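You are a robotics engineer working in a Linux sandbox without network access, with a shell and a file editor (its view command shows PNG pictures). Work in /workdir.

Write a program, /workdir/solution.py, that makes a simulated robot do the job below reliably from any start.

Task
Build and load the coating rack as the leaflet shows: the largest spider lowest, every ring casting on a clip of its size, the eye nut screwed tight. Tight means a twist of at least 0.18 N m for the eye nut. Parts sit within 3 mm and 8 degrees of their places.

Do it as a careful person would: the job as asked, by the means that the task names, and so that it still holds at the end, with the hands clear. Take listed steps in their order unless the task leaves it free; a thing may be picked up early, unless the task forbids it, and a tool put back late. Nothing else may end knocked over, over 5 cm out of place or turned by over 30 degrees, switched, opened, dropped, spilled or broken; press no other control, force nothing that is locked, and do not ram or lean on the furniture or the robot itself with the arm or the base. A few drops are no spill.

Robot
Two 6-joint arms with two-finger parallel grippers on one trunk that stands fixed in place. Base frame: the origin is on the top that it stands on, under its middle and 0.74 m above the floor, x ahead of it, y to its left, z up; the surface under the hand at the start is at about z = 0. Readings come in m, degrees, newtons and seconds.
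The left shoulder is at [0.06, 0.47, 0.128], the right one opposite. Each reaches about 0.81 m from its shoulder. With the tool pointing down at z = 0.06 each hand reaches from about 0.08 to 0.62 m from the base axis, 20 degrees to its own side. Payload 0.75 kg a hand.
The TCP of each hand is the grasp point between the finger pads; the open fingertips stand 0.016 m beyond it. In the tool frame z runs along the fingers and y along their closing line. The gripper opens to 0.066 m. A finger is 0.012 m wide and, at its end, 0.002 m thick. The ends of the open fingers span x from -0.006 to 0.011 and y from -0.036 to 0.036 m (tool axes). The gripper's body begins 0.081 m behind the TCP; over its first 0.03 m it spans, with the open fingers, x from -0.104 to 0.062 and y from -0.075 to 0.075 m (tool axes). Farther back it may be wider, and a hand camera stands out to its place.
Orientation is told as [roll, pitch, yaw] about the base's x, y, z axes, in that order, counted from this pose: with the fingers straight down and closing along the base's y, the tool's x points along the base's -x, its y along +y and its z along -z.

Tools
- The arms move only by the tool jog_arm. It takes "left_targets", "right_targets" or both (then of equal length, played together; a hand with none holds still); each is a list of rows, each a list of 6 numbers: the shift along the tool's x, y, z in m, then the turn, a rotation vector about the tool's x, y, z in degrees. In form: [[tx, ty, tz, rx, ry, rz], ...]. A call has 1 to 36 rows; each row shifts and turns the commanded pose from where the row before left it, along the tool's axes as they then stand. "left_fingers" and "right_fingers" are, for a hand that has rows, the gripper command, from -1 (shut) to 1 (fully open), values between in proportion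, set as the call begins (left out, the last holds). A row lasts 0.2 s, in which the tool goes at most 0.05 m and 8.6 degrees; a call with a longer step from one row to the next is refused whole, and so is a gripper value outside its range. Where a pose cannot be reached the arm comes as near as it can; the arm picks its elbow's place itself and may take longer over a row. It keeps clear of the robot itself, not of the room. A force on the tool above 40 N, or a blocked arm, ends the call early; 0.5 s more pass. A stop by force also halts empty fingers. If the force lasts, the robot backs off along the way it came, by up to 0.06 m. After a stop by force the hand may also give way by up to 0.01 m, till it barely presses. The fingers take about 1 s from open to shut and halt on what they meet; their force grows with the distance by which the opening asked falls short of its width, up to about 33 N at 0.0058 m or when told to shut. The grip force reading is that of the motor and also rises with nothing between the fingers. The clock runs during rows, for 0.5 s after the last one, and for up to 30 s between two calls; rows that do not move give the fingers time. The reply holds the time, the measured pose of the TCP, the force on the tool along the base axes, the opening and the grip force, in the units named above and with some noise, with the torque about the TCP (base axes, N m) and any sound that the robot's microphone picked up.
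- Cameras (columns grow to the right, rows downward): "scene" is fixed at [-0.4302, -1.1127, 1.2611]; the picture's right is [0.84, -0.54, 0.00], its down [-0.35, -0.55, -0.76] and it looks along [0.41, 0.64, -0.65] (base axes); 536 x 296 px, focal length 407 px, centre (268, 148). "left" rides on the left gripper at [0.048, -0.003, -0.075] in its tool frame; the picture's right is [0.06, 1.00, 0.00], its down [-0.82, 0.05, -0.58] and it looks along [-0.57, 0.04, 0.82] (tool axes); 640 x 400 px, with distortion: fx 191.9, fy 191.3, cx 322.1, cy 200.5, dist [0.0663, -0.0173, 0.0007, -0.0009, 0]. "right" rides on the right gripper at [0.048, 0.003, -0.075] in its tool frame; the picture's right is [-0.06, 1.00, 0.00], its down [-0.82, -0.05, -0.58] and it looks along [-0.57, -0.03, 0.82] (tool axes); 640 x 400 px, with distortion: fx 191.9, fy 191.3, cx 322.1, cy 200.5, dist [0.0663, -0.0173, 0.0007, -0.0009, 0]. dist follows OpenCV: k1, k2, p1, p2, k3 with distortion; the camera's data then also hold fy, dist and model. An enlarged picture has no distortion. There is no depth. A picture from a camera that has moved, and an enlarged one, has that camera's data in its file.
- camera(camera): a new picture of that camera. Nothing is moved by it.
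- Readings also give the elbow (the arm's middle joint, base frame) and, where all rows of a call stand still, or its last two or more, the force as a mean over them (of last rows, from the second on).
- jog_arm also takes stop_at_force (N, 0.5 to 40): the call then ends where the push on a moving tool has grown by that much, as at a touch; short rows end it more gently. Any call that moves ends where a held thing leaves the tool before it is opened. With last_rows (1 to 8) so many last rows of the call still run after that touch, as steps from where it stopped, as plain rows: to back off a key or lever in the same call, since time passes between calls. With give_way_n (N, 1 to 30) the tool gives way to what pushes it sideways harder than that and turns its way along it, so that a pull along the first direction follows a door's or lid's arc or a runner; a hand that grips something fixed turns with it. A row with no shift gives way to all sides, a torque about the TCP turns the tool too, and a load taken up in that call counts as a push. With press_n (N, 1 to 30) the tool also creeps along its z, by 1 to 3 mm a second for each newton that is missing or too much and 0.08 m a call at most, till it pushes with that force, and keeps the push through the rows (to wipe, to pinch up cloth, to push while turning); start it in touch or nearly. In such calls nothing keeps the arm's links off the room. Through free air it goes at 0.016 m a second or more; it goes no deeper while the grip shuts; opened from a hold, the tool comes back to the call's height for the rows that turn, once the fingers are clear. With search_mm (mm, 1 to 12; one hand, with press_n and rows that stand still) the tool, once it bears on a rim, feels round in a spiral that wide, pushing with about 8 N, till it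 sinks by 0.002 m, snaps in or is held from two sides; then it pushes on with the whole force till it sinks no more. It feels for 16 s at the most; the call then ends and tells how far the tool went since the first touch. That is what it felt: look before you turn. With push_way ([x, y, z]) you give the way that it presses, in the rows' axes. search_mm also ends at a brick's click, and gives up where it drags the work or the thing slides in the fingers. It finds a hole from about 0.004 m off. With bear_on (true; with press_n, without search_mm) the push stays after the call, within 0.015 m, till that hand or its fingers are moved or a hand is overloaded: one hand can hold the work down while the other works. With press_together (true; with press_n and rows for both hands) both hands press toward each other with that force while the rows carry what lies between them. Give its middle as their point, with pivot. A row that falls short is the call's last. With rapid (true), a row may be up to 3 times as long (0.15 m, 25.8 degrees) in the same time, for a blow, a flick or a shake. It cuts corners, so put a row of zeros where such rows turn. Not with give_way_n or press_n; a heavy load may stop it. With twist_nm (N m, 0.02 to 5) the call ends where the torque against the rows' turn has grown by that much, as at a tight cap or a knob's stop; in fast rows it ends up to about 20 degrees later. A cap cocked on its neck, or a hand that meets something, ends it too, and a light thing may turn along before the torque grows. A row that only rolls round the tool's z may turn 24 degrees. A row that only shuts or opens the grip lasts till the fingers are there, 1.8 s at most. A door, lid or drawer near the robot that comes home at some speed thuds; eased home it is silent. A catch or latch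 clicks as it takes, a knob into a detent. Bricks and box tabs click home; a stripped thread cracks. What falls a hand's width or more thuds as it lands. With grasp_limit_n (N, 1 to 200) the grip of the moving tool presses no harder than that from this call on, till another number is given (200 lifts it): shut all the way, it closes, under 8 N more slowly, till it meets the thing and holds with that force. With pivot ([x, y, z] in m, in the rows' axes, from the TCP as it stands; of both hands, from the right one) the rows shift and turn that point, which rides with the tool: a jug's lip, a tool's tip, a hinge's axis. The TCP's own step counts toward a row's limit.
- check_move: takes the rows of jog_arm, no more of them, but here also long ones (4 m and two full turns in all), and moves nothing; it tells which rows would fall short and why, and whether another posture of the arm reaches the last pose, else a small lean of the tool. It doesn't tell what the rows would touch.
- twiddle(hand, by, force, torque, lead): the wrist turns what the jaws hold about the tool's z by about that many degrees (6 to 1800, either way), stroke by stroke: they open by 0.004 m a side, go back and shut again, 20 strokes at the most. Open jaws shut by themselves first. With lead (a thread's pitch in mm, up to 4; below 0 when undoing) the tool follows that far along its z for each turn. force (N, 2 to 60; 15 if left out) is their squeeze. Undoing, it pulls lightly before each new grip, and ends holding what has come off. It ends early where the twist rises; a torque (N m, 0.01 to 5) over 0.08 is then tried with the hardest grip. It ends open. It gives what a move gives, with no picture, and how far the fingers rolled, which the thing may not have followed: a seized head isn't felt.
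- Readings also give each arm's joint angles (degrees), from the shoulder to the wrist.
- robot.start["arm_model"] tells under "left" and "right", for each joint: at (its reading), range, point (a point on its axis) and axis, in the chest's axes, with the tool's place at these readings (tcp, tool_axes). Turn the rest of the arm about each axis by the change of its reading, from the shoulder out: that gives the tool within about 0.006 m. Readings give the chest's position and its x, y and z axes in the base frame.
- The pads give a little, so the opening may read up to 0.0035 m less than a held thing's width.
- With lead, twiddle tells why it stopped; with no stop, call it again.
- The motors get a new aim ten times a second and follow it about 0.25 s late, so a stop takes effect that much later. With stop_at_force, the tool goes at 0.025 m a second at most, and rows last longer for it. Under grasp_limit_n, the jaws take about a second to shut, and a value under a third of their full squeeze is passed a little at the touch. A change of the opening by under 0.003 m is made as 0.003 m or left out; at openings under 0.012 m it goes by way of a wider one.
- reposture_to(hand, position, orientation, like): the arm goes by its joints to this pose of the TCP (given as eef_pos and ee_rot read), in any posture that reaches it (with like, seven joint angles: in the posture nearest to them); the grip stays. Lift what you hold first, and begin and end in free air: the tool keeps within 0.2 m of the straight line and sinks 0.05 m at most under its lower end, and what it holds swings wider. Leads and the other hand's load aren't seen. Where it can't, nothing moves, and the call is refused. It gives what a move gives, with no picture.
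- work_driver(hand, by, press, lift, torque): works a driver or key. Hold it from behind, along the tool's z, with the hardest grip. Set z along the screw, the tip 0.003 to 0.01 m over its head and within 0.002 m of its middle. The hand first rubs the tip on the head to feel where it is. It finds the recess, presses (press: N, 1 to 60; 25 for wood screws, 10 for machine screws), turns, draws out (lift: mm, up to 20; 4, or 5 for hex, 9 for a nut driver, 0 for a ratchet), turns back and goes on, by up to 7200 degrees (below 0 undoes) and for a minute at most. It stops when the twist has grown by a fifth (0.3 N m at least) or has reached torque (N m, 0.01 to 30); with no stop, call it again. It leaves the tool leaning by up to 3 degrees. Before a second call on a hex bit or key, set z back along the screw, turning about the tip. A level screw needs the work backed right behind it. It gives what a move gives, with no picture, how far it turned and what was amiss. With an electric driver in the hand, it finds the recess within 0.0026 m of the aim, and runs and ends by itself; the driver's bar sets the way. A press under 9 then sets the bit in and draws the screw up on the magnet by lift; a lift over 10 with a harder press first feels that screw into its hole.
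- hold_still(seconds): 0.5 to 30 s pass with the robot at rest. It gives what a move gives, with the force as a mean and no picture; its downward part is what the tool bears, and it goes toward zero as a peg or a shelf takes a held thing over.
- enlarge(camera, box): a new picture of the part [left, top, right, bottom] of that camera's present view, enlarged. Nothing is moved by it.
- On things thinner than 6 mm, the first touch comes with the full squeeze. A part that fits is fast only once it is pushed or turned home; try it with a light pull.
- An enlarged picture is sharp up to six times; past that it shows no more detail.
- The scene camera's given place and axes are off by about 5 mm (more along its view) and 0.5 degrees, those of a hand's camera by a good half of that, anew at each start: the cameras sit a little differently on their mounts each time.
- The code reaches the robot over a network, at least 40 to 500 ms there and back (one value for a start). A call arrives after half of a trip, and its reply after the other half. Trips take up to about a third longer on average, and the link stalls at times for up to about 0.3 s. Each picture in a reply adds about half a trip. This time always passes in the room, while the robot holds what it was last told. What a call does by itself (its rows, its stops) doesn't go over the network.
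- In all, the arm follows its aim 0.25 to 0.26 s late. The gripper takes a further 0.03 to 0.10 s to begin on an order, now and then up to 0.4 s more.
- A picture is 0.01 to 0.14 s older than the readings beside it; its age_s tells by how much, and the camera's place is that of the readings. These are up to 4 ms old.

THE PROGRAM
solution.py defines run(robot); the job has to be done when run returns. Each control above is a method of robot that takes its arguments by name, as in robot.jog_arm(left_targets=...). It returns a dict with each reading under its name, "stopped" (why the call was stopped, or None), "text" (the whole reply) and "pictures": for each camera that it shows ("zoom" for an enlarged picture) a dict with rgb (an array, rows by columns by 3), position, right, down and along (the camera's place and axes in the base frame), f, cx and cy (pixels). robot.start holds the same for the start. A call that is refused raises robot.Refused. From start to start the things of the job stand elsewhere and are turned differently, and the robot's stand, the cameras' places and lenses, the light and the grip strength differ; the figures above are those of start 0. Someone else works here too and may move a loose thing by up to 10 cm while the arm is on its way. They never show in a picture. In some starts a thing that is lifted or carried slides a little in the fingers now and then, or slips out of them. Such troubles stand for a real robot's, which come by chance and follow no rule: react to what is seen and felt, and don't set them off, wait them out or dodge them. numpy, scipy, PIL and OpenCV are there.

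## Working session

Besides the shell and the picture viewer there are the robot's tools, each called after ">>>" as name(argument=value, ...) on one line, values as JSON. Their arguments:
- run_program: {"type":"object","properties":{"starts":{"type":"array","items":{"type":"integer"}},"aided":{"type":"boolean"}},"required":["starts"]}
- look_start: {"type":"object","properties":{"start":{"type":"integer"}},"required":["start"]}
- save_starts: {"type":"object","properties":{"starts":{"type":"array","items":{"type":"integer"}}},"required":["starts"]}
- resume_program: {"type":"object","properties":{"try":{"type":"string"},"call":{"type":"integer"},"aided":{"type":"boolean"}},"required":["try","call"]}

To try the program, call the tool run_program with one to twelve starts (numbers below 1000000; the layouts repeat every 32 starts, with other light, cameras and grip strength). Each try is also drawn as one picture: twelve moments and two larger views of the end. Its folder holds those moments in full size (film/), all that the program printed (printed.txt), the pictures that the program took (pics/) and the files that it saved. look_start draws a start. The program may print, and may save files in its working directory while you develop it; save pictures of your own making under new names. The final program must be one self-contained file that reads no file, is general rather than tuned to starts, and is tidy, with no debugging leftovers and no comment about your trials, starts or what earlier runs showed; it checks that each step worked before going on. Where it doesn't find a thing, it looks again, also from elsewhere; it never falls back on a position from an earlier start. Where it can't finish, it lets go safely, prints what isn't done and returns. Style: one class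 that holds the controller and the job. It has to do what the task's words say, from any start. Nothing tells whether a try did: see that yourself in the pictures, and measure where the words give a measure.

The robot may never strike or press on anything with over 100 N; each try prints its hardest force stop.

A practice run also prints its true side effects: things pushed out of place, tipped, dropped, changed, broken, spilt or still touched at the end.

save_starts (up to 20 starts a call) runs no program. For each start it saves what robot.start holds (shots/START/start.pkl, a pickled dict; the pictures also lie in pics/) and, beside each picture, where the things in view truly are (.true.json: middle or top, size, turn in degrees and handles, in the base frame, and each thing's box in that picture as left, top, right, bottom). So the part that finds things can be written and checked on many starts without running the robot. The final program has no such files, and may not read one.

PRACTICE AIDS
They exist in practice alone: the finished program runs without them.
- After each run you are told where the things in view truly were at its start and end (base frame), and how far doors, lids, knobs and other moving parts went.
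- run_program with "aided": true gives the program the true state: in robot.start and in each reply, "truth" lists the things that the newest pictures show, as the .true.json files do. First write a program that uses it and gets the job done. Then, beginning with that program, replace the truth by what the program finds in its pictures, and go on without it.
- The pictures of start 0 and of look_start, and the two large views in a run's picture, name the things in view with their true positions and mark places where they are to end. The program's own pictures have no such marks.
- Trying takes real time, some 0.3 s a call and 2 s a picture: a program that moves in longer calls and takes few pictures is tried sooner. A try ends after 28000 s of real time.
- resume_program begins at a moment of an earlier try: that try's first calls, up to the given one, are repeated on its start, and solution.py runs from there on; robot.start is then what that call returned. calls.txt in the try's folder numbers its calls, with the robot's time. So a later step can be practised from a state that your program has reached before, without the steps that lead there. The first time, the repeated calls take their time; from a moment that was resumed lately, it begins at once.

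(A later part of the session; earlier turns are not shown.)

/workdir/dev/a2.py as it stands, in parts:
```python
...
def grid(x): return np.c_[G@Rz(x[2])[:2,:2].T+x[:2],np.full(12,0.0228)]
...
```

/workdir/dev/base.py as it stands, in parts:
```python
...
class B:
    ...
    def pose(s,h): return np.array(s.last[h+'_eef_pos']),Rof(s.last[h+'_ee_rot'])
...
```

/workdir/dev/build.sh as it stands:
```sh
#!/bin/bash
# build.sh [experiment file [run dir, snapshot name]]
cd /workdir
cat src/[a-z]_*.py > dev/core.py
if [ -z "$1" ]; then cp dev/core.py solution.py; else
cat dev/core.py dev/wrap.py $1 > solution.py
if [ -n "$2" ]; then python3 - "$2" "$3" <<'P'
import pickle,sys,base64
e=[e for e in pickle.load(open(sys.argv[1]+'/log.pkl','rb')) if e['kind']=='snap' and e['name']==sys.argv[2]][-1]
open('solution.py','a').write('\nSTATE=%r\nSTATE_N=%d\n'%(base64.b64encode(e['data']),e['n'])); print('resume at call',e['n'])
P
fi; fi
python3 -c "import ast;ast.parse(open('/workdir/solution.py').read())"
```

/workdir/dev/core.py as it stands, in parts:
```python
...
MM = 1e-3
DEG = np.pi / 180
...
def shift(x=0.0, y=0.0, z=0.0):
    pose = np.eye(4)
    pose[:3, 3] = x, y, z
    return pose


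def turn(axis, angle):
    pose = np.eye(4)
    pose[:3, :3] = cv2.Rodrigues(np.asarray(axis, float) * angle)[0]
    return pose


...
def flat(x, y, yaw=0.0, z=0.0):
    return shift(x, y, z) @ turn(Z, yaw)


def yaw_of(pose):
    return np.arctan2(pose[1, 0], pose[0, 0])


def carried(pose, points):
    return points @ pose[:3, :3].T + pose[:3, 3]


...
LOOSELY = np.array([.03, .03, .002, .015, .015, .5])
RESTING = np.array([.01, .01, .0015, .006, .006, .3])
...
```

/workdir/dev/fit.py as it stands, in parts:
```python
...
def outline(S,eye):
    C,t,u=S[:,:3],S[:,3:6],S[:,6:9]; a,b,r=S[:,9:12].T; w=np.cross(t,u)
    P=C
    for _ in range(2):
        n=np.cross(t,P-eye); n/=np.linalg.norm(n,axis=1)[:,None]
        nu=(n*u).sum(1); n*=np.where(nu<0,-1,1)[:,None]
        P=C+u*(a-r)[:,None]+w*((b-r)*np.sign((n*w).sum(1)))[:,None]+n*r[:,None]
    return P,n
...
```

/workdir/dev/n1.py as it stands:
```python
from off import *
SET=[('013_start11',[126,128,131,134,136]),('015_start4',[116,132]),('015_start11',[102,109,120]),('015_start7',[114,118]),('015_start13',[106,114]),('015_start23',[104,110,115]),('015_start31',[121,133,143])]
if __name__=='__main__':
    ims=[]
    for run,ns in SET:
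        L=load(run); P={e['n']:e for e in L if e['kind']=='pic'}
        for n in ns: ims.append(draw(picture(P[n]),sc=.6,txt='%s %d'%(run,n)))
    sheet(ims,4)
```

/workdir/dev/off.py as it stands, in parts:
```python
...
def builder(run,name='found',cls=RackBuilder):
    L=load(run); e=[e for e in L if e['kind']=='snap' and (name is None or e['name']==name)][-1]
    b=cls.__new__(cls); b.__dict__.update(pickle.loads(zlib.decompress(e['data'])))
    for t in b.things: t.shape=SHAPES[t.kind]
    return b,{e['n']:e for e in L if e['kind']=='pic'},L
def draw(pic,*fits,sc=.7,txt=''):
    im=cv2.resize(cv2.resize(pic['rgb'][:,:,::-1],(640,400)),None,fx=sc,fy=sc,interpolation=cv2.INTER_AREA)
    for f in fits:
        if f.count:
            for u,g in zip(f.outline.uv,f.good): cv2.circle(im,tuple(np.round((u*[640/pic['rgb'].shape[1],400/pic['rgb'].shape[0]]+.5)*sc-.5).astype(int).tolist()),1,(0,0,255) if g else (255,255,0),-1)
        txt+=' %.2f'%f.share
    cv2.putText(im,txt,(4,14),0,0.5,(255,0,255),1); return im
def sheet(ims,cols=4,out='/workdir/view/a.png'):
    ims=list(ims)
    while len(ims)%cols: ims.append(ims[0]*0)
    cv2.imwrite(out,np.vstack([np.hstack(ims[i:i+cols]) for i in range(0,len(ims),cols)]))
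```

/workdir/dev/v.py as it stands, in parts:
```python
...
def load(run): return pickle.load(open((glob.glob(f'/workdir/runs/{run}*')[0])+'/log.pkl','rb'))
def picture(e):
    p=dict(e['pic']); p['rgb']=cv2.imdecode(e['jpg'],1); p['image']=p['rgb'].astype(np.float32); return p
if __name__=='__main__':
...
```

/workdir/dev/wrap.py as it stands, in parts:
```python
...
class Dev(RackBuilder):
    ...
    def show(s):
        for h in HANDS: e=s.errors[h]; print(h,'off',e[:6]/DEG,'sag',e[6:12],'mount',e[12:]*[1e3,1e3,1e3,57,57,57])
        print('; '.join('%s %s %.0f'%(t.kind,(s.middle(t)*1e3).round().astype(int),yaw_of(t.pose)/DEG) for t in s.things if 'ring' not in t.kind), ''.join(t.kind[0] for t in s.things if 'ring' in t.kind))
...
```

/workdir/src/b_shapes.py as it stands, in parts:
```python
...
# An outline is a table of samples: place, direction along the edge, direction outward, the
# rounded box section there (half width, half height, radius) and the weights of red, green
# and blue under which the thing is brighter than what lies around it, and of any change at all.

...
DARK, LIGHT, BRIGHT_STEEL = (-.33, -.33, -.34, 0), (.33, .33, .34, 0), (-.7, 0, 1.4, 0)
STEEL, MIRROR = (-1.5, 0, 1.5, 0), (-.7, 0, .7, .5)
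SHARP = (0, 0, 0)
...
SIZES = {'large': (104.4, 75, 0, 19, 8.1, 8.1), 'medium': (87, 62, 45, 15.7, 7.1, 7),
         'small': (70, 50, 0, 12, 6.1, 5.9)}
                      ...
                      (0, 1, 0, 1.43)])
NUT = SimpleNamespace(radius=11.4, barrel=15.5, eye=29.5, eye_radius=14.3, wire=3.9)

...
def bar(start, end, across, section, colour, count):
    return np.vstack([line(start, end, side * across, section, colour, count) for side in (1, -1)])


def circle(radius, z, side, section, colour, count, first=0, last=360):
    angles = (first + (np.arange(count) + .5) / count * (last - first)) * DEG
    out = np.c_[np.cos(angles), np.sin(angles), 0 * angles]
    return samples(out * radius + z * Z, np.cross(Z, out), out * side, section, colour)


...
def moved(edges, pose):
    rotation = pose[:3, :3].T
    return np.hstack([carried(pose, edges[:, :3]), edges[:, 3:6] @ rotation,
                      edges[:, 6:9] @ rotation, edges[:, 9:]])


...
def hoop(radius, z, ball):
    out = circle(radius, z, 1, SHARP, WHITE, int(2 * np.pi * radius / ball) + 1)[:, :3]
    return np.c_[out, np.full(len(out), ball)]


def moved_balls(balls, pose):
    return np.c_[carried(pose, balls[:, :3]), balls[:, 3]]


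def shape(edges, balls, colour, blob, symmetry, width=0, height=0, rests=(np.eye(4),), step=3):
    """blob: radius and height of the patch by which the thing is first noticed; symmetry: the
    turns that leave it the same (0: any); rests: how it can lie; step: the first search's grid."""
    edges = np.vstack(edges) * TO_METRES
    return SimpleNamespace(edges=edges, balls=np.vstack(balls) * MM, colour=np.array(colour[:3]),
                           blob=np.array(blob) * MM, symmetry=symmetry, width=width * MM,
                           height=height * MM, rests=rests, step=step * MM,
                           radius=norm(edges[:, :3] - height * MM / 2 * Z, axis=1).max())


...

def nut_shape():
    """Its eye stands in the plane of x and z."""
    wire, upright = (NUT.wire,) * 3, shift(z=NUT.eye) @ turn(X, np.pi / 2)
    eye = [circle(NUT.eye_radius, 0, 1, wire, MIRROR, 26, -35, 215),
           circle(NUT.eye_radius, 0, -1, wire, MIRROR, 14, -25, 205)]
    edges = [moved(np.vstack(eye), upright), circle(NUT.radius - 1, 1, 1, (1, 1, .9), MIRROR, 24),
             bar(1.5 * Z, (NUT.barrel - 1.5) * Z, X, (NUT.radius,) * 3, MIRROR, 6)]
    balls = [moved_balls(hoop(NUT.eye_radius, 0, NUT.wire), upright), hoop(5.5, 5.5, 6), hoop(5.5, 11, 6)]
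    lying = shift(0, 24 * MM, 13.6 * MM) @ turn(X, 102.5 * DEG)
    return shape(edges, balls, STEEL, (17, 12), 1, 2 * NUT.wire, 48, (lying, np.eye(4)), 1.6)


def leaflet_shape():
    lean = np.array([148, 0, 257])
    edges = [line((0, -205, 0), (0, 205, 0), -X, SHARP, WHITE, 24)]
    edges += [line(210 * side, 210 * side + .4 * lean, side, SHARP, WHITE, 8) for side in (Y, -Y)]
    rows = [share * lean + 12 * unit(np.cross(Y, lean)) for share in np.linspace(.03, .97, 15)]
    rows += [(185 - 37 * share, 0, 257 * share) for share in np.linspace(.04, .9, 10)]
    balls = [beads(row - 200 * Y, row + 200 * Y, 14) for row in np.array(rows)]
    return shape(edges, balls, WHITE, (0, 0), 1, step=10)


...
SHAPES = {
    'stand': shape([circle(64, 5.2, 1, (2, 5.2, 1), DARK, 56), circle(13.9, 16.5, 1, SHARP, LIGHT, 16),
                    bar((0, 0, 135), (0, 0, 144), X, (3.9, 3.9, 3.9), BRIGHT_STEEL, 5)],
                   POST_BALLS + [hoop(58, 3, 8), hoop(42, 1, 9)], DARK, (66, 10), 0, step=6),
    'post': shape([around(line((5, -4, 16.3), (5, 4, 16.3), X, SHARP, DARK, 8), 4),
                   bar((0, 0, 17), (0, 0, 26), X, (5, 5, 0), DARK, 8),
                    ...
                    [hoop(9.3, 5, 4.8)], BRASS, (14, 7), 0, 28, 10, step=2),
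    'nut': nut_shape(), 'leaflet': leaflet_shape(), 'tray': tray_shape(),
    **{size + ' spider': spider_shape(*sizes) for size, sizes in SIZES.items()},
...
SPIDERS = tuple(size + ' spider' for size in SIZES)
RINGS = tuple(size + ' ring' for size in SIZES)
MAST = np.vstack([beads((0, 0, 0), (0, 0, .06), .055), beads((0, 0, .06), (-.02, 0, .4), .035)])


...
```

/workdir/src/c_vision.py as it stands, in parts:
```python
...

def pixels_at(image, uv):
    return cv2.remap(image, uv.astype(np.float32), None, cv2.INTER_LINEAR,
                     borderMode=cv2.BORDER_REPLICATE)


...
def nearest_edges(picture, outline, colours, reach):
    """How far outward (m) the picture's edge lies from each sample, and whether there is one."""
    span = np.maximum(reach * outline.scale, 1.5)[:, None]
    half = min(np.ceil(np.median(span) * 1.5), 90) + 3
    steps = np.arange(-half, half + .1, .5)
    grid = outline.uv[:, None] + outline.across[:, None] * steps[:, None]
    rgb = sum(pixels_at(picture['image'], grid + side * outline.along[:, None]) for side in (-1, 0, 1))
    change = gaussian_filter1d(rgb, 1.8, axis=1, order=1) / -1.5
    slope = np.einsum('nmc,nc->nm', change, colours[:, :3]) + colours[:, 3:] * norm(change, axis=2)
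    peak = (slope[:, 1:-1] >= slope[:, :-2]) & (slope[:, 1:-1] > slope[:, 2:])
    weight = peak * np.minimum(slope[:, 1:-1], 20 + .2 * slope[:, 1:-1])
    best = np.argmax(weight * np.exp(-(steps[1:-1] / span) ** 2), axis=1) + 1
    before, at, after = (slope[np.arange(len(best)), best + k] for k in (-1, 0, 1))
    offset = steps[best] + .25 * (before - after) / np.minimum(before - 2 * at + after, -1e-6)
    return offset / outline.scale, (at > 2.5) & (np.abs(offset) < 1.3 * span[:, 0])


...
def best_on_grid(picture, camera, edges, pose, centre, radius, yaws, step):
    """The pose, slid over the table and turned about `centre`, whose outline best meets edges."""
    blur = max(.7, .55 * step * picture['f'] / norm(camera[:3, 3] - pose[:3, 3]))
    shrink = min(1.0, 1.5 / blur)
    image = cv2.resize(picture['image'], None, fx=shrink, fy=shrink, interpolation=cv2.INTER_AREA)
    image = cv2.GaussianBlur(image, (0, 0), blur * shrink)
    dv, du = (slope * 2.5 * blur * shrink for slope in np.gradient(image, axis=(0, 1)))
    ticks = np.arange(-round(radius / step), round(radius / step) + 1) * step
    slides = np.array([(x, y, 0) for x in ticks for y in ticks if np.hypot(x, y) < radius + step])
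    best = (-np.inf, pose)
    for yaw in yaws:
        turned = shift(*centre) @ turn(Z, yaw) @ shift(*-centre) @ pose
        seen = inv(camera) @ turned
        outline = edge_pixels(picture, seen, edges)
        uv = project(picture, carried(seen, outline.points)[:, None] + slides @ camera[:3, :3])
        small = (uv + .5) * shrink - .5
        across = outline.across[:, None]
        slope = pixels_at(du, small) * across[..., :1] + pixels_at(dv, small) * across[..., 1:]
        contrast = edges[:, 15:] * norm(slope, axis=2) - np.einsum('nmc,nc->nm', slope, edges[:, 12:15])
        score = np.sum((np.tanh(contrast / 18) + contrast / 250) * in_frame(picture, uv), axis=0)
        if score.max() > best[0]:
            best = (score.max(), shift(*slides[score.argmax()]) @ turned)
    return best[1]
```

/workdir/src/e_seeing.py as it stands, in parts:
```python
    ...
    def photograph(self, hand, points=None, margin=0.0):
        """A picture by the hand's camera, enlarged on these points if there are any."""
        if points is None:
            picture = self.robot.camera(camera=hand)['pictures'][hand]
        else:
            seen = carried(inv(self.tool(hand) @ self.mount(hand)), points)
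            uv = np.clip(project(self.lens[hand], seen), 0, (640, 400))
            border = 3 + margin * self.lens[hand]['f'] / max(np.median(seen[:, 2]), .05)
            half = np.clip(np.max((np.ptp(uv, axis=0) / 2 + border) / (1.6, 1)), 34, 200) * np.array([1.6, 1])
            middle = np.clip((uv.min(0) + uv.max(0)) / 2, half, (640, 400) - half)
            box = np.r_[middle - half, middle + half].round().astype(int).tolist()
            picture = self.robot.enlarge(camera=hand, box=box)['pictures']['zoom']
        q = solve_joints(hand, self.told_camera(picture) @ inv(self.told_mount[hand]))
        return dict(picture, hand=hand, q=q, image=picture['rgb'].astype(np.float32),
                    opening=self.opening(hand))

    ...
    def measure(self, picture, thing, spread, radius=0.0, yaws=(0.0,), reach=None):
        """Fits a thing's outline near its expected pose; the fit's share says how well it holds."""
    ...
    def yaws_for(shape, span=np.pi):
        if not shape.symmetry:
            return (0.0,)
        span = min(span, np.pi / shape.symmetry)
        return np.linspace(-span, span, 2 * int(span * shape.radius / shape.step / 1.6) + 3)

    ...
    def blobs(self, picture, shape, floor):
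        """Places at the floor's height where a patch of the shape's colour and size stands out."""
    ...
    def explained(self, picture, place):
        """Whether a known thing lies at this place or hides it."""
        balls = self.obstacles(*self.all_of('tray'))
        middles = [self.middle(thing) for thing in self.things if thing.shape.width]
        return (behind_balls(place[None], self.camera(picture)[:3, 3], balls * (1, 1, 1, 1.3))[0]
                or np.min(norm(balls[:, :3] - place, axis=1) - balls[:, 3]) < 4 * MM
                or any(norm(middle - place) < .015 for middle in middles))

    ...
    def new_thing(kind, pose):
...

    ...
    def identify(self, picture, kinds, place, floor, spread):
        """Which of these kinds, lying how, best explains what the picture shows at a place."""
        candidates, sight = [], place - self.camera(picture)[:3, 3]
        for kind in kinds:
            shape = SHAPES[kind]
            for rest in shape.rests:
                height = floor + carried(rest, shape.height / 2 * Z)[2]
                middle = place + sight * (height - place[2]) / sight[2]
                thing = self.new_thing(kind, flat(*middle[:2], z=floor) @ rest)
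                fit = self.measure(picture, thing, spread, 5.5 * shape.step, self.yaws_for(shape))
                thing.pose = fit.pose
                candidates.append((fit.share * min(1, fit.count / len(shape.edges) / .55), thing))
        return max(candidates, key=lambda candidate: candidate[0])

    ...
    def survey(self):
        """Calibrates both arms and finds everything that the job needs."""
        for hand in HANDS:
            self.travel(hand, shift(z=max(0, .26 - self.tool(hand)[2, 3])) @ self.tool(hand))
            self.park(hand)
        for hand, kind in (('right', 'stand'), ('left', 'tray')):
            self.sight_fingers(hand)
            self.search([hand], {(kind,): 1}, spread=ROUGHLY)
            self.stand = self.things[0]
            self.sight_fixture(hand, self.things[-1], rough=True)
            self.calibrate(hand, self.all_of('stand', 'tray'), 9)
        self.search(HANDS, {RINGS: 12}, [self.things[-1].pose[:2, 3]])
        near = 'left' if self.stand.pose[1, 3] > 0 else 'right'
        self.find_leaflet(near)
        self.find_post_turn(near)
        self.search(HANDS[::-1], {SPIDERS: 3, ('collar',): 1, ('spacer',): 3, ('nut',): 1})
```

View /workdir/view/a.png

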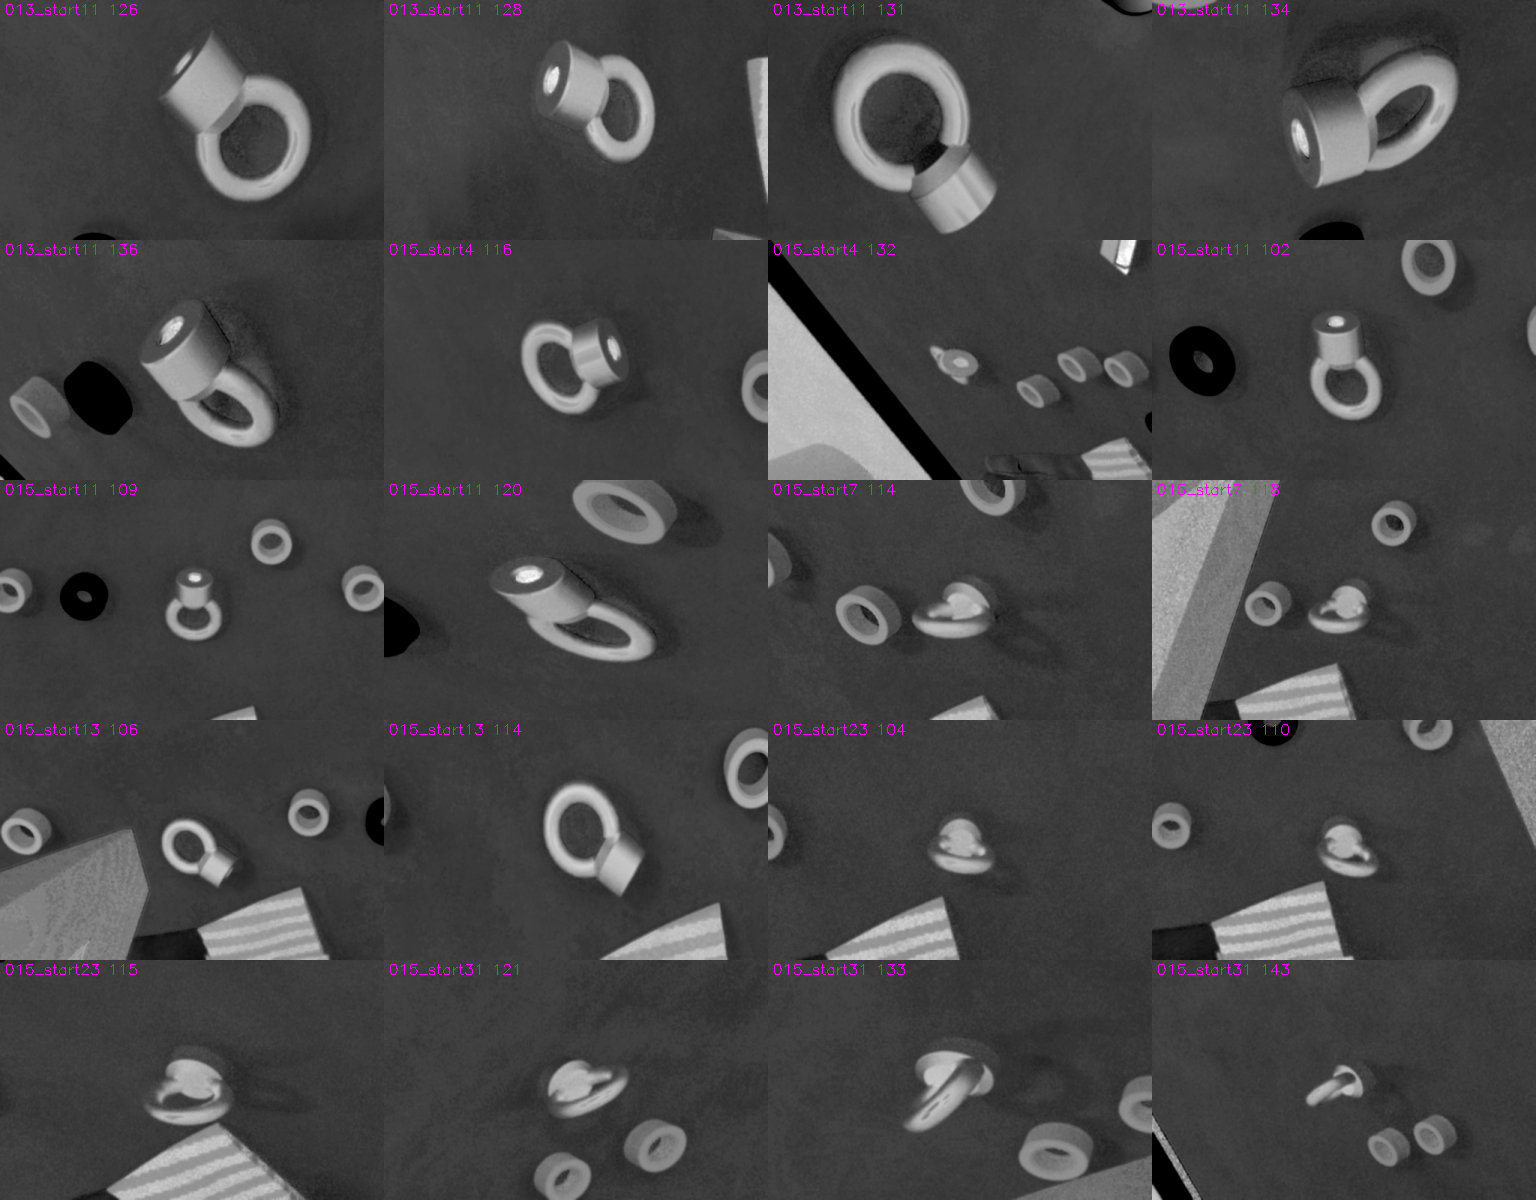

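```bash
cd /workdir; python3 - <<'E'
import re
def sub(path,a,b,n=1):
    s=open(path).read(); assert s.count(a)>=1,(path,a); open(path,'w').write(s.replace(a,b))
B='src/b_shapes.py'; C='src/c_vision.py'; E='src/e_seeing.py'
sub(B,"""# rounded box section there (half width, half height, radius) and the weights of red, green
# and blue under which the thing is brighter than what lies around it, and of any change at all.""",
"""# rounded box section there (half width, half height, radius) and the weights of red, green,
# blue and the blue-to-red ratio under which the thing is brighter than what lies around it.""")
sub(B,"STEEL, MIRROR = (-1.5, 0, 1.5, 0), (-.7, 0, .7, .5)","MIRROR = (0, 0, 0, 1)")
sub(B,"symmetry, width=0, height=0, rests=(np.eye(4),), step=3):","symmetry, width=0, height=0, step=3, rest=np.eye(4)):")
sub(B,"turns that leave it the same (0: any); rests: how it can lie; step: the first search's grid.","turns that leave it the same (0: any); step: the first search's grid; rest: how it lies.")
sub(B,"colour=np.array(colour[:3])","colour=np.array(colour)")
sub(B,"rests=rests","rest=rest")
s=open(B).read()
a=s.index('def nut_shape'); b=s.index('def leaflet_shape')
s=s[:a]+'''def nut_shape(lying):
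    """Its eye stands in the plane of x and z. Only the faces that mirror the ceiling show."""
    wire, upright = (NUT.wire - .2,) * 3, shift(z=NUT.eye) @ turn(X, np.pi / 2)
    arc = (20, -25, 205) if lying else (10, 30, 150)
    edges = [moved(circle(NUT.eye_radius, 0, side, wire, MIRROR, *arc), upright) for side in (1, -1)]
    balls = [moved_balls(hoop(NUT.eye_radius, 0, NUT.wire), upright), hoop(5.5, 5.5, 6), hoop(4.5, 12.5, 6)]
    if not lying:
        edges.append(circle(NUT.radius - .2, NUT.barrel, 1, SHARP, MIRROR, 28))
        return shape(edges, balls, MIRROR, (13, 25), 2, 2 * NUT.wire, 48, 1.5)
    base = circle(NUT.radius, .4, 1, SHARP, MIRROR, 8, 35, 145)
    base[:, 6:9] = -Z
    edges += [base, bar(1.5 * Z, (NUT.barrel - 1.5) * Z, X, (NUT.radius - .5,) * 3, MIRROR, 4)]
    return shape(edges, balls, MIRROR, (17, 12), 1, 2 * (NUT.eye_radius + NUT.wire), 48, 1.6,
                 shift(0, 24 * MM, 13.6 * MM) @ turn(X, 102.5 * DEG))


'''+s[b:]
s=s.replace("'nut': nut_shape(), 'leaflet'","'nut': nut_shape(False), 'lying nut': nut_shape(True), 'leaflet'")
s=s.replace("RINGS = tuple(size + ' ring' for size in SIZES)\n","RINGS = tuple(size + ' ring' for size in SIZES)\nNUTS = ('nut', 'lying nut')\n")
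open(B,'w').write(s)
sub(C,"np.einsum('nmc,nc->nm', change, colours[:, :3]) + colours[:, 3:] * norm(change, axis=2)","np.einsum('nmc,nc->nm', change, colours)")
sub(C,"edges[:, 15:] * norm(slope, axis=2) - np.einsum('nmc,nc->nm', slope, edges[:, 12:15])","-np.einsum('nmc,nc->nm', slope, edges[:, 12:])")
sub(C,"def pixels_at(",'''def channels(rgb):
    """Red, green, blue, and the ratio of blue to red, which shadows leave alone."""
    rgb = rgb.astype(np.float32)
    return np.dstack([rgb, 150 * np.log((rgb[..., 2] + 10) / (rgb[..., 0] + 10))])


def pixels_at(''')
sub(E,"image=picture['rgb'].astype(np.float32),","image=channels(picture['rgb']),")
s=open(E).read()
a=s.index("            for rest in shape.rests:"); b=s.index("        return max(candidates")
s=s[:a]+'''            height = floor + carried(shape.rest, shape.height / 2 * Z)[2]
            middle = place + sight * (height - place[2]) / sight[2]
            thing = self.new_thing(kind, flat(*middle[:2], z=floor) @ shape.rest)
            fit = self.measure(picture, thing, spread, 5.5 * shape.step, self.yaws_for(shape))
            thing.pose = fit.pose
            candidates.append((fit.share * min(1, fit.count / len(shape.edges) / .55), thing))
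'''+s[b:]
s=s.replace("Which of these kinds, lying how, best","Which of these kinds best").replace("('nut',): 1})","NUTS: 1})")
open(E,'w').write(s)
sub('dev/v.py',"p['image']=p['rgb'].astype(np.float32); return p","a=p['rgb'].astype(np.float32); p['image']=np.dstack([a,150*np.log((a[...,2]+10)/(a[...,0]+10))]); return p")
E
dev/build.sh; cd dev; cat > n3.py <<'E'
from n1 import *
ims=[]
for run,ns in SET:
    b,P,L=builder(run if run[:3]!='013' else '015_start11')
    if run[:3]=='013': L=load(run); P={e['n']:e for e in L if e['kind']=='pic'}
    b.things=[t for t in b.things if t.kind!='nut']
    for n in ns:
        p=picture(P[n]); cam=P[n]['cam']; b.camera=lambda p:cam
        pl=b.blobs(p,SHAPES['lying nut'],0)
        pl=[x for x in pl if not b.explained(p,x)]
        res=[b.identify(p,NUTS,x,0,LOOSELY) for x in pl[:3]]
        sh,t=max(res,key=lambda r:r[0]); f=b.measure(p,t,RESTING)
        print(run,n,len(pl),[round(r[0],2) for r in res],t.kind,b.middle(t)*1e3,round(yaw_of(t.pose)/DEG))
        ims.append(draw(p,f,sc=.6,txt='%s %d %s %.2f'%(run[4:],n,t.kind,sh)))
sheet(ims,4)
E
python3 n3.py
```

```text
013_start11 126 1 [np.float64(0.68)] lying nut [ 439.01 -432.05    8.76] 84
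013_start11 128 2 [np.float64(0.79), np.float64(0.11)] lying nut [ 438.52 -431.92   10.06] 85
013_start11 131 1 [np.float64(0.84)] lying nut [ 437.88 -432.12    9.76] 84
013_start11 134 1 [np.float64(0.75)] lying nut [ 437.58 -431.47   10.89] 83
013_start11 136 4 [np.float64(0.79), np.float64(0.01), np.float64(0.02)] lying nut [ 437.39 -429.98   11.67] 83
015_start4 116 1 [np.float64(0.84)] lying nut [ 456.68 -702.15    8.36] 16
015_start4 132 4 [np.float64(0.09), np.float64(0.21), np.float64(0.02)] lying nut [ 466.31 -696.16    8.56] 14
015_start11 102 1 [np.float64(0.91)] lying nut [ 439.47 -431.87   10.2 ] 84
015_start11 109 2 [np.float64(0.73), np.float64(0.03)] lying nut [ 440.37 -432.16    9.18] 85
015_start11 120 1 [np.float64(0.8)] lying nut [ 438.24 -432.19    9.04] 84
015_start7 114 2 [np.float64(0.36), np.float64(0.02)] nut [ 449.36 -539.38   24.08] 88
015_start7 118 2 [np.float64(0.09), np.float64(0.59)] nut [ 448.66 -542.61   26.19] 83
015_start13 106 3 [np.float64(0.95), np.float64(0.15), np.float64(0.11)] lying nut [ 465.04 -616.17    9.78] -36
015_start13 114 2 [np.float64(0.79), np.float64(0.09)] lying nut [ 466.46 -617.41    9.35] -37
015_start23 104 2 [np.float64(0.12), np.float64(0.14)] nut [ 481.61 -333.98   24.04] 80
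015_start23 110 3 [np.float64(0.3), np.float64(0.09), np.float64(0.21)] nut [ 477.87 -331.75   23.93] 46
015_start23 115 3 [np.float64(0.16), np.float64(0.08), np.float64(0.48)] nut [ 480.69 -330.49   24.99] 81
015_start31 121 1 [np.float64(0.24)] nut [ 364.32 -304.63   24.01] -68
015_start31 133 1 [np.float64(0.69)] nut [ 362.22 -300.35   24.45] -66
015_start31 143 3 [np.float64(0.82), np.float64(0.05), np.float64(0.12)] nut [ 367.27 -295.64   23.87] -64
```

View /workdir/view/a.png

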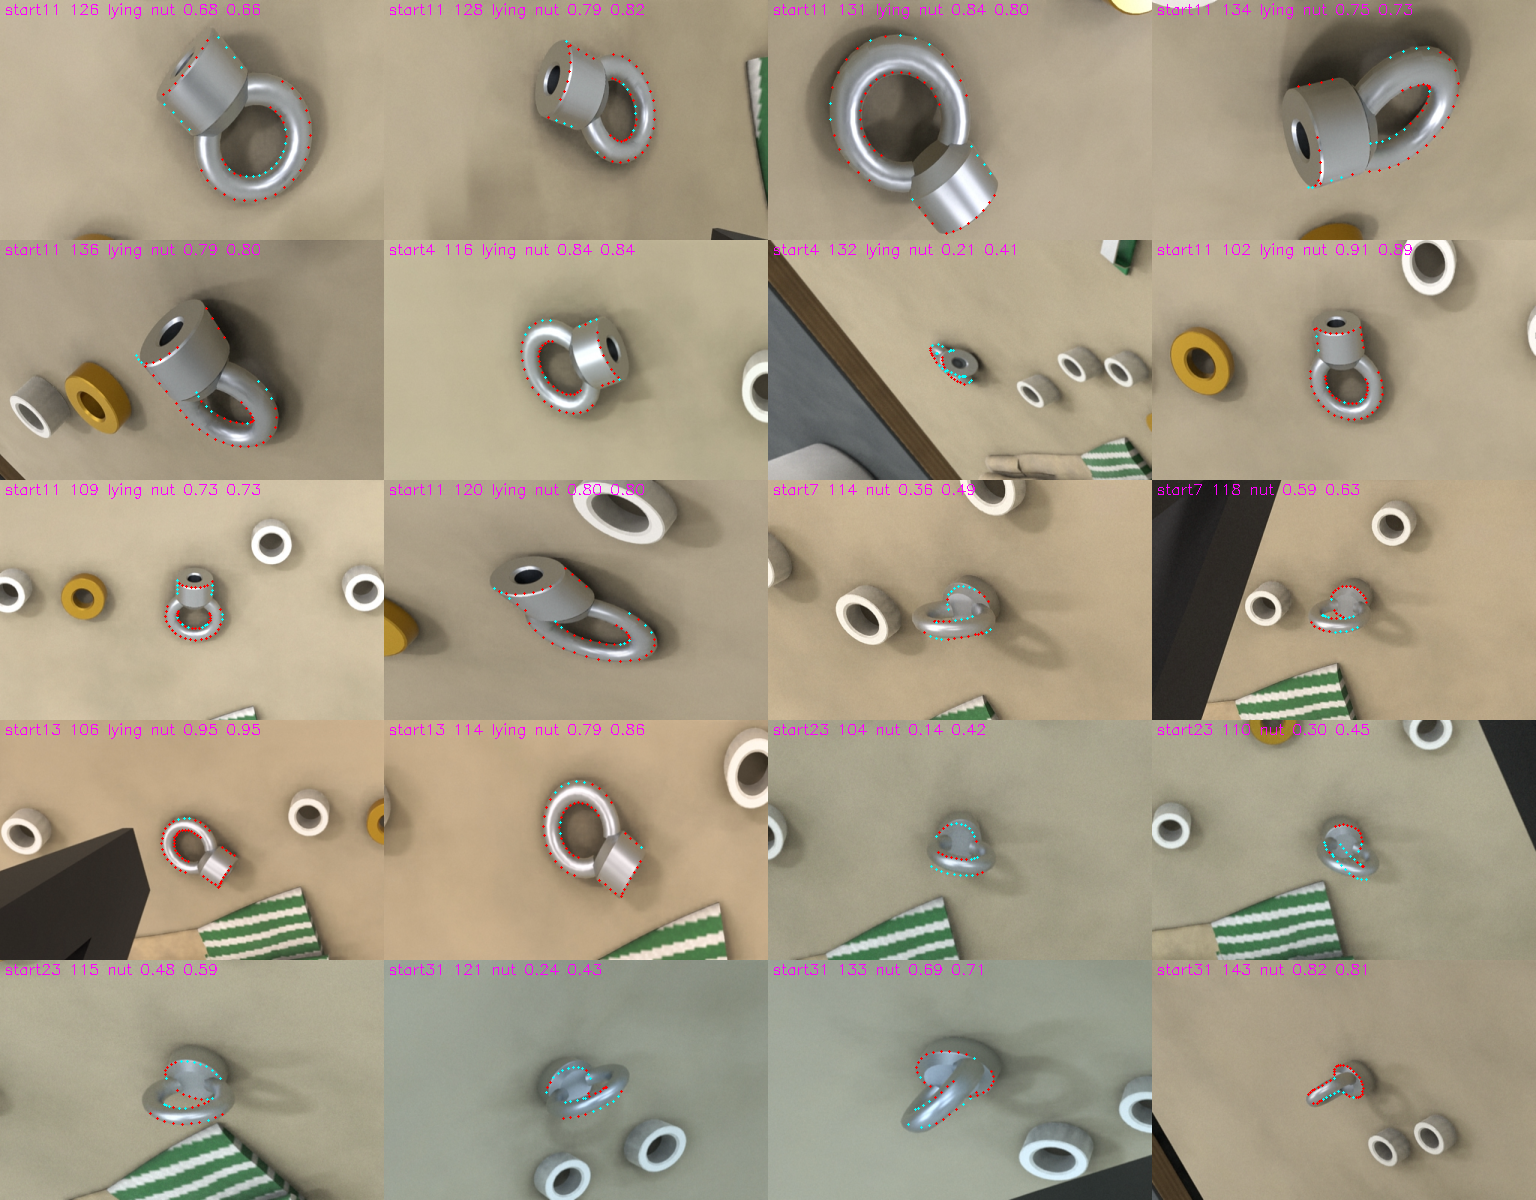

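```bash
cd /workdir/dev; cat > n4.py <<'E'
from n1 import *
import core
S=[('015_start7',[114,118],(449,-541,88)),('015_start23',[104,110,115],(481,-331,81)),('015_start31',[121,133,143],(364,-300,-66))]
D=[]
for run,ns,(x,y,a) in S:
    b,P,L=builder(run); b.things=[t for t in b.things if t.kind!='nut']
    for n in ns: D.append((b,picture(P[n]),flat(x*MM,y*MM,a*DEG)))
def make(w,up,R,z,a0,col=MIRROR,hole=0):
    wire, upright = (w,) * 3, shift(z=NUT.eye) @ turn(X, np.pi / 2)
    edges = [moved(circle(NUT.eye_radius, 0, side, wire, MIRROR, 12,a0,180-a0), shift(z=up)@upright) for side in (1, -1)]
    balls = [moved_balls(hoop(NUT.eye_radius, 0, NUT.wire), upright), hoop(5.5, 5.5, 6), hoop(4.5, 12.5, 6)]
    edges.append(circle(R,z, 1, SHARP, col, 24))
    return shape(edges, balls, MIRROR, (13, 25), 2, 2 * NUT.wire, 48, 1.5)
def ev(*a,show=False):
    sh=make(*a); out=[];ims=[]
    for b,p,T in D:
        t=b.new_thing('nut',T); t.shape=sh
        f=b.measure(p,t,LOOSELY,.006,np.linspace(-.3,.3,7)); out.append(f.share*min(1,f.count/len(sh.edges)/.55))
        if show:
            c=cv2.GaussianBlur(p['image'][...,3],(0,0),1); c=np.clip((c-np.median(c))*3+60,0,255).astype('u1')
            uv=f.outline.uv.mean(0).astype(int); im=draw(dict(p,rgb=np.dstack([c]*3)),f,sc=2); u,v=(uv*2*[640/c.shape[1],400/c.shape[0]]).astype(int)
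            ims.append(cv2.copyMakeBorder(im,200,200,200,200,0)[v:v+400,u:u+400]); print((f.pose[:3,3]*1e3).round(1),round(yaw_of(f.pose)/DEG),end='; ')
    if show: sheet(ims,4)
    return np.array(out)
if __name__=='__main__':
    x=[3,1,11.2,15.5,40]; st=[.4,.6,.8,1.5,10]; best=ev(*x).mean()
    for it in range(3):
        for i in range(5):
            for s in (1,-1):
                y=list(x); y[i]+=s*st[i]/(1+it*.5); v=ev(*y).mean()
                if v>best: best,x=v,y
        print(np.array(x),best)
    print(ev(*x,show=True))
E
python3 n4.py
```

```text
[ 3.   1.6 11.2 14.  50. ] 0.9336307026855808
[ 3.    2.   11.2  14.   56.67] 0.9456700093328
[ 3.    2.3  11.2  14.   61.67] 0.9526588276588277
[ 447.7 -541.     0.8] 81; [ 449.5 -543.6    1. ] 80; [ 479.7 -331.9    0.9] 80; [ 478.  -332.     1.1] 80; [ 480.3 -330.3    1.1] 76; [ 361.1 -304.4    1.7] -60; [ 362.6 -301.2    0.5] -62; [ 368.  -296.8    0. ] -55; [1.   1.   0.95 1.   0.86 1.   0.84 0.98]
```

View /workdir/view/a.png

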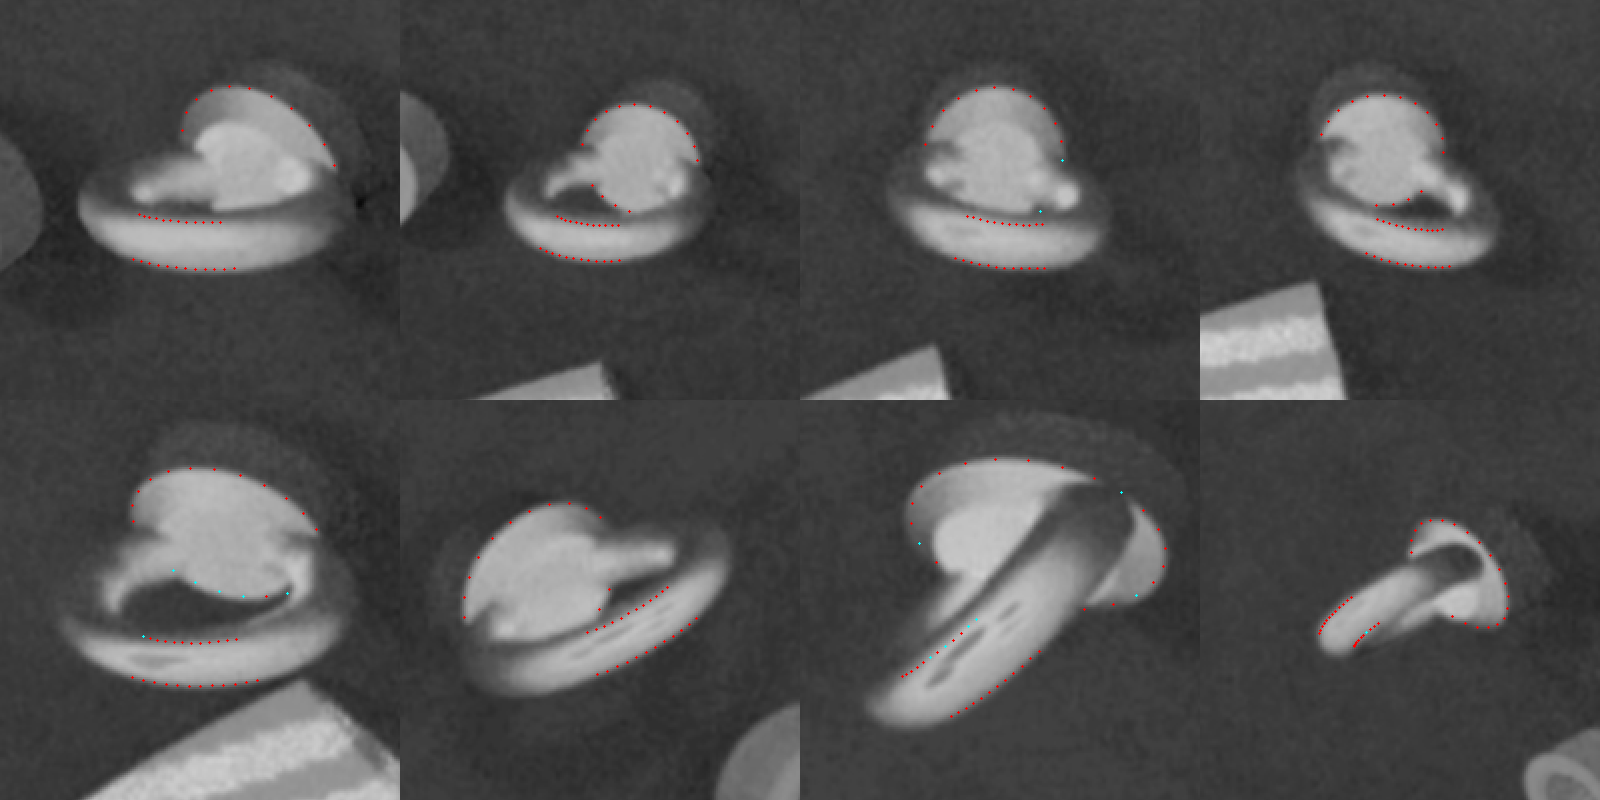

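```bash
cd /workdir; python3 - <<'E'
B='src/b_shapes.py'
s=open(B).read()
a=s.index('def nut_shape'); b=s.index('def leaflet_shape')
s=s[:a]+'''def nut_shape(lying):
    """Its eye stands in the plane of x and z. Only the faces that mirror the ceiling show."""
    upright = shift(z=NUT.eye) @ turn(X, np.pi / 2)
    band, up, arc = (3.4, shift(y=.6), (20, -25, 205)) if lying else (3, shift(z=2), (12, 48, 132))
    edges = [moved(circle(NUT.eye_radius, 0, side, (band,) * 3, MIRROR, *arc), up @ upright)
             for side in (1, -1)]
    balls = [moved_balls(hoop(NUT.eye_radius, 0, NUT.wire), upright), hoop(5.5, 5.5, 6), hoop(4.5, 12, 6)]
    if not lying:
        edges.append(circle(NUT.radius - .2, NUT.barrel, 1, SHARP, MIRROR, 28))
        return shape(edges, balls, MIRROR, (13, 25), 2, 2 * NUT.wire, 48, 1.5)
    base = circle(NUT.radius, .4, 1, SHARP, MIRROR, 8, 35, 145)
    base[:, 6:9] = -Z
    edges += [base, bar(1.5 * Z + Y, (NUT.barrel - 1) * Z + Y, X, (NUT.radius - 1,) * 3, MIRROR, 4)]
    return shape(edges, balls, MIRROR, (17, 12), 1, 2 * (NUT.eye_radius + NUT.wire), 48, 1.6,
                 shift(0, 24 * MM, 13.6 * MM) @ turn(X, 102.5 * DEG))


'''+s[b:]
s=s.replace('barrel=15.5','barrel=14.3')
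open(B,'w').write(s)
E
dev/build.sh; cd dev; sed -i 's/\[round(r\[0\],2) for r in res\]/np.array([r[0] for r in res])/' n3.py; python3 n3.py
```

```text
013_start11 126 1 [0.86] lying nut [ 439.11 -431.88   10.21] 85
013_start11 128 2 [0.82 0.01] lying nut [ 438.52 -431.98   10.07] 85
013_start11 131 1 [0.86] lying nut [ 438.54 -432.15   10.73] 83
013_start11 134 1 [0.8] lying nut [ 438.27 -432.91    9.59] 85
013_start11 136 4 [0.82 0.03 0.04] lying nut [ 438.81 -432.69    9.28] 86
015_start4 116 1 [0.8] lying nut [ 456.89 -702.05    8.55] 16
015_start4 132 4 [0.14 0.26 0.04] lying nut [ 466.48 -695.96    8.45] 15
015_start11 102 1 [0.91] lying nut [ 440.04 -432.07    9.58] 81
015_start11 109 2 [0.68 0.01] lying nut [ 440.23 -431.97    9.54] 85
015_start11 120 1 [0.8] lying nut [ 438.43 -432.57    8.73] 85
015_start7 114 2 [1. 0.] nut [ 447.84 -540.5    25.35] 81
015_start7 118 2 [0.15 0.93] nut [ 449.38 -543.23   25.62] 80
015_start13 106 3 [0.88 0.11 0.15] lying nut [ 466.1  -616.72    8.39] -35
015_start13 114 2 [0.93 0.09] lying nut [ 467.04 -617.6     8.72] -37
015_start23 104 2 [0.19 0.59] nut [ 480.   -335.15   24.23] 74
015_start23 110 3 [0.91 0.08 0.17] nut [ 478.01 -332.21   25.44] 80
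015_start23 115 3 [0.38 0.14 0.8 ] nut [ 479.85 -329.71   26.12] 76
015_start31 121 1 [0.97] nut [ 361.54 -304.59   25.96] -59
015_start31 133 1 [0.92] nut [ 362.4  -300.62   25.18] -60
015_start31 143 3 [0.91 0.11 0.16] nut [ 367.78 -296.25   24.31] -57
```

```bash
cd /workdir; python3 dev/v.py 013_start11 146,150,160,171,72,75,97,173 4 0.62
```

```text
(no output)
```

View /workdir/view/a.png

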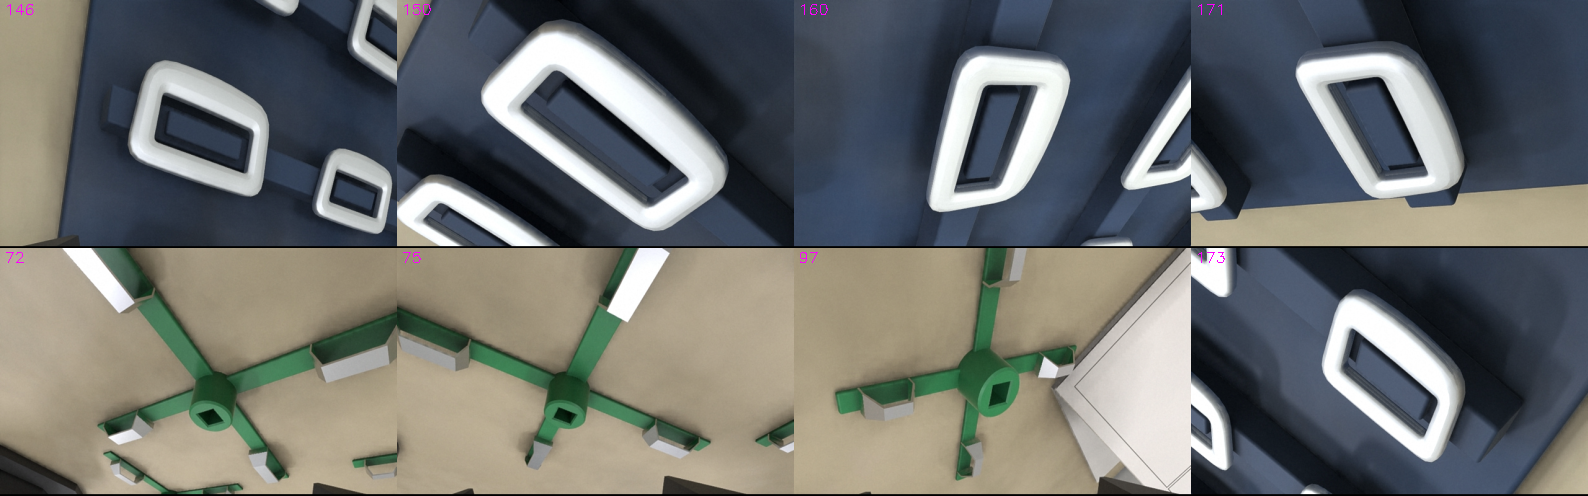

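View /workdir/start0/pics/000_left.png

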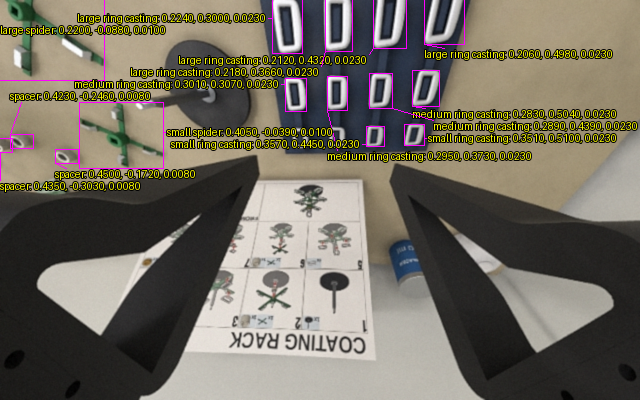

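```bash
cd /workdir; ls shots | tr '\n' ' '; python3 - <<'E'
import json,glob,numpy as np,collections
np.set_printoptions(precision=3,suppress=True,linewidth=170)
d=json.load(open(glob.glob('shots/0/pics/*scene*.true.json')[0])); 
L=d if isinstance(d,list) else d.get('things',d); print(str(L)[:900])
R=collections.defaultdict(list)
for s in range(32):
    T={}
    for f in glob.glob(f'shots/{s}/pics/*.true.json'):
        d=json.load(open(f)); L=d if isinstance(d,list) else d.get('things',d)
        for t in L:
            p=t.get('middle') or t.get('top'); T[(t['name'],tuple(p))]=t
    st=[k[1] for k in T if 'stand' in k[0] or 'rack' in k[0]][0]
    for (n,p),t in T.items(): R[n].append(list(p)+[p[1]-st[1]]+list(t.get('size',[0,0,0])))
for n,v in R.items():
    v=np.array(v); print(n,len(v),v.min(0),v.max(0))
E
```

```text
0 1 10 11 12 13 14 15 16 17 18 19 2 20 21 22 23 24 25 26 27 28 29 3 30 31 4 5 6 7 8 9 [{'name': 'spacer', 'centre': [0.45, -0.172, 0.008], 'size': [0.022, 0.022, 0.016], 'yaw': -62.0, 'tilt': 0, 'foot_top_z': [0.0, 0.016]}, {'name': 'large spider', 'centre': [0.22, -0.088, 0.01], 'size': [0.209, 0.209, 0.02], 'yaw': -36.0, 'tilt': 0, 'foot_top_z': [0.0, 0.02], 'box': [242, 169, 277, 205]}, {'name': 'large ring casting', 'centre': [0.206, 0.498, 0.023], 'size': [0.054, 0.035, 0.005], 'yaw': 5.0, 'tilt': 0, 'foot_top_z': [0.02, 0.025], 'box': [198, 112, 209, 118]}, {'name': 'large ring casting', 'centre': [0.212, 0.432, 0.023], 'size': [0.054, 0.035, 0.005], 'yaw': 5.0, 'tilt': 0, 'foot_top_z': [0.02, 0.025], 'box': [205, 118, 216, 125]}, {'name': 'large ring casting', 'centre': [0.218, 0.366, 0.023], 'size': [0.054, 0.035, 0.005], 'yaw': 5.0, 'tilt': 0, 'foot_top_z': [0.02, 0.025], 'box': [212, 124, 223, 131]}, {'name': 'large ring casting', 'centre':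 [0.224, 0.3, 0.023], Traceback (most recent call last):
  File "<stdin>", line 11, in <module>
TypeError: 'NoneType' object is not iterable
```

```bash
cd /workdir; python3 - <<'E'
import json,glob,numpy as np,collections
np.set_printoptions(precision=3,suppress=True,linewidth=170)
R=collections.defaultdict(list); up=[]
for s in range(32):
    T={}
    for f in glob.glob(f'shots/{s}/pics/*.true.json'):
        d=json.load(open(f)); L=d if isinstance(d,list) else d.get('things',d)
        for t in L:
            p=t.get('centre') or t.get('top')
            if p: T[(t['name'],tuple(p))]=t
    st=[k[1] for k in T if 'stand' in k[0] or 'rack' in k[0]][0]
    for (n,p),t in T.items():
        R[n].append(list(p)+[p[1]-st[1]]+list(t.get('size',[0,0,0])))
        if 'nut' in n: up.append((s,t['tilt']))
for n,v in R.items():
    v=np.array(v); print(n,len(v),v.min(0),v.max(0))
print(up)
E
```

```text
Traceback (most recent call last):
  File "<stdin>", line 11, in <module>
IndexError: list index out of range
```

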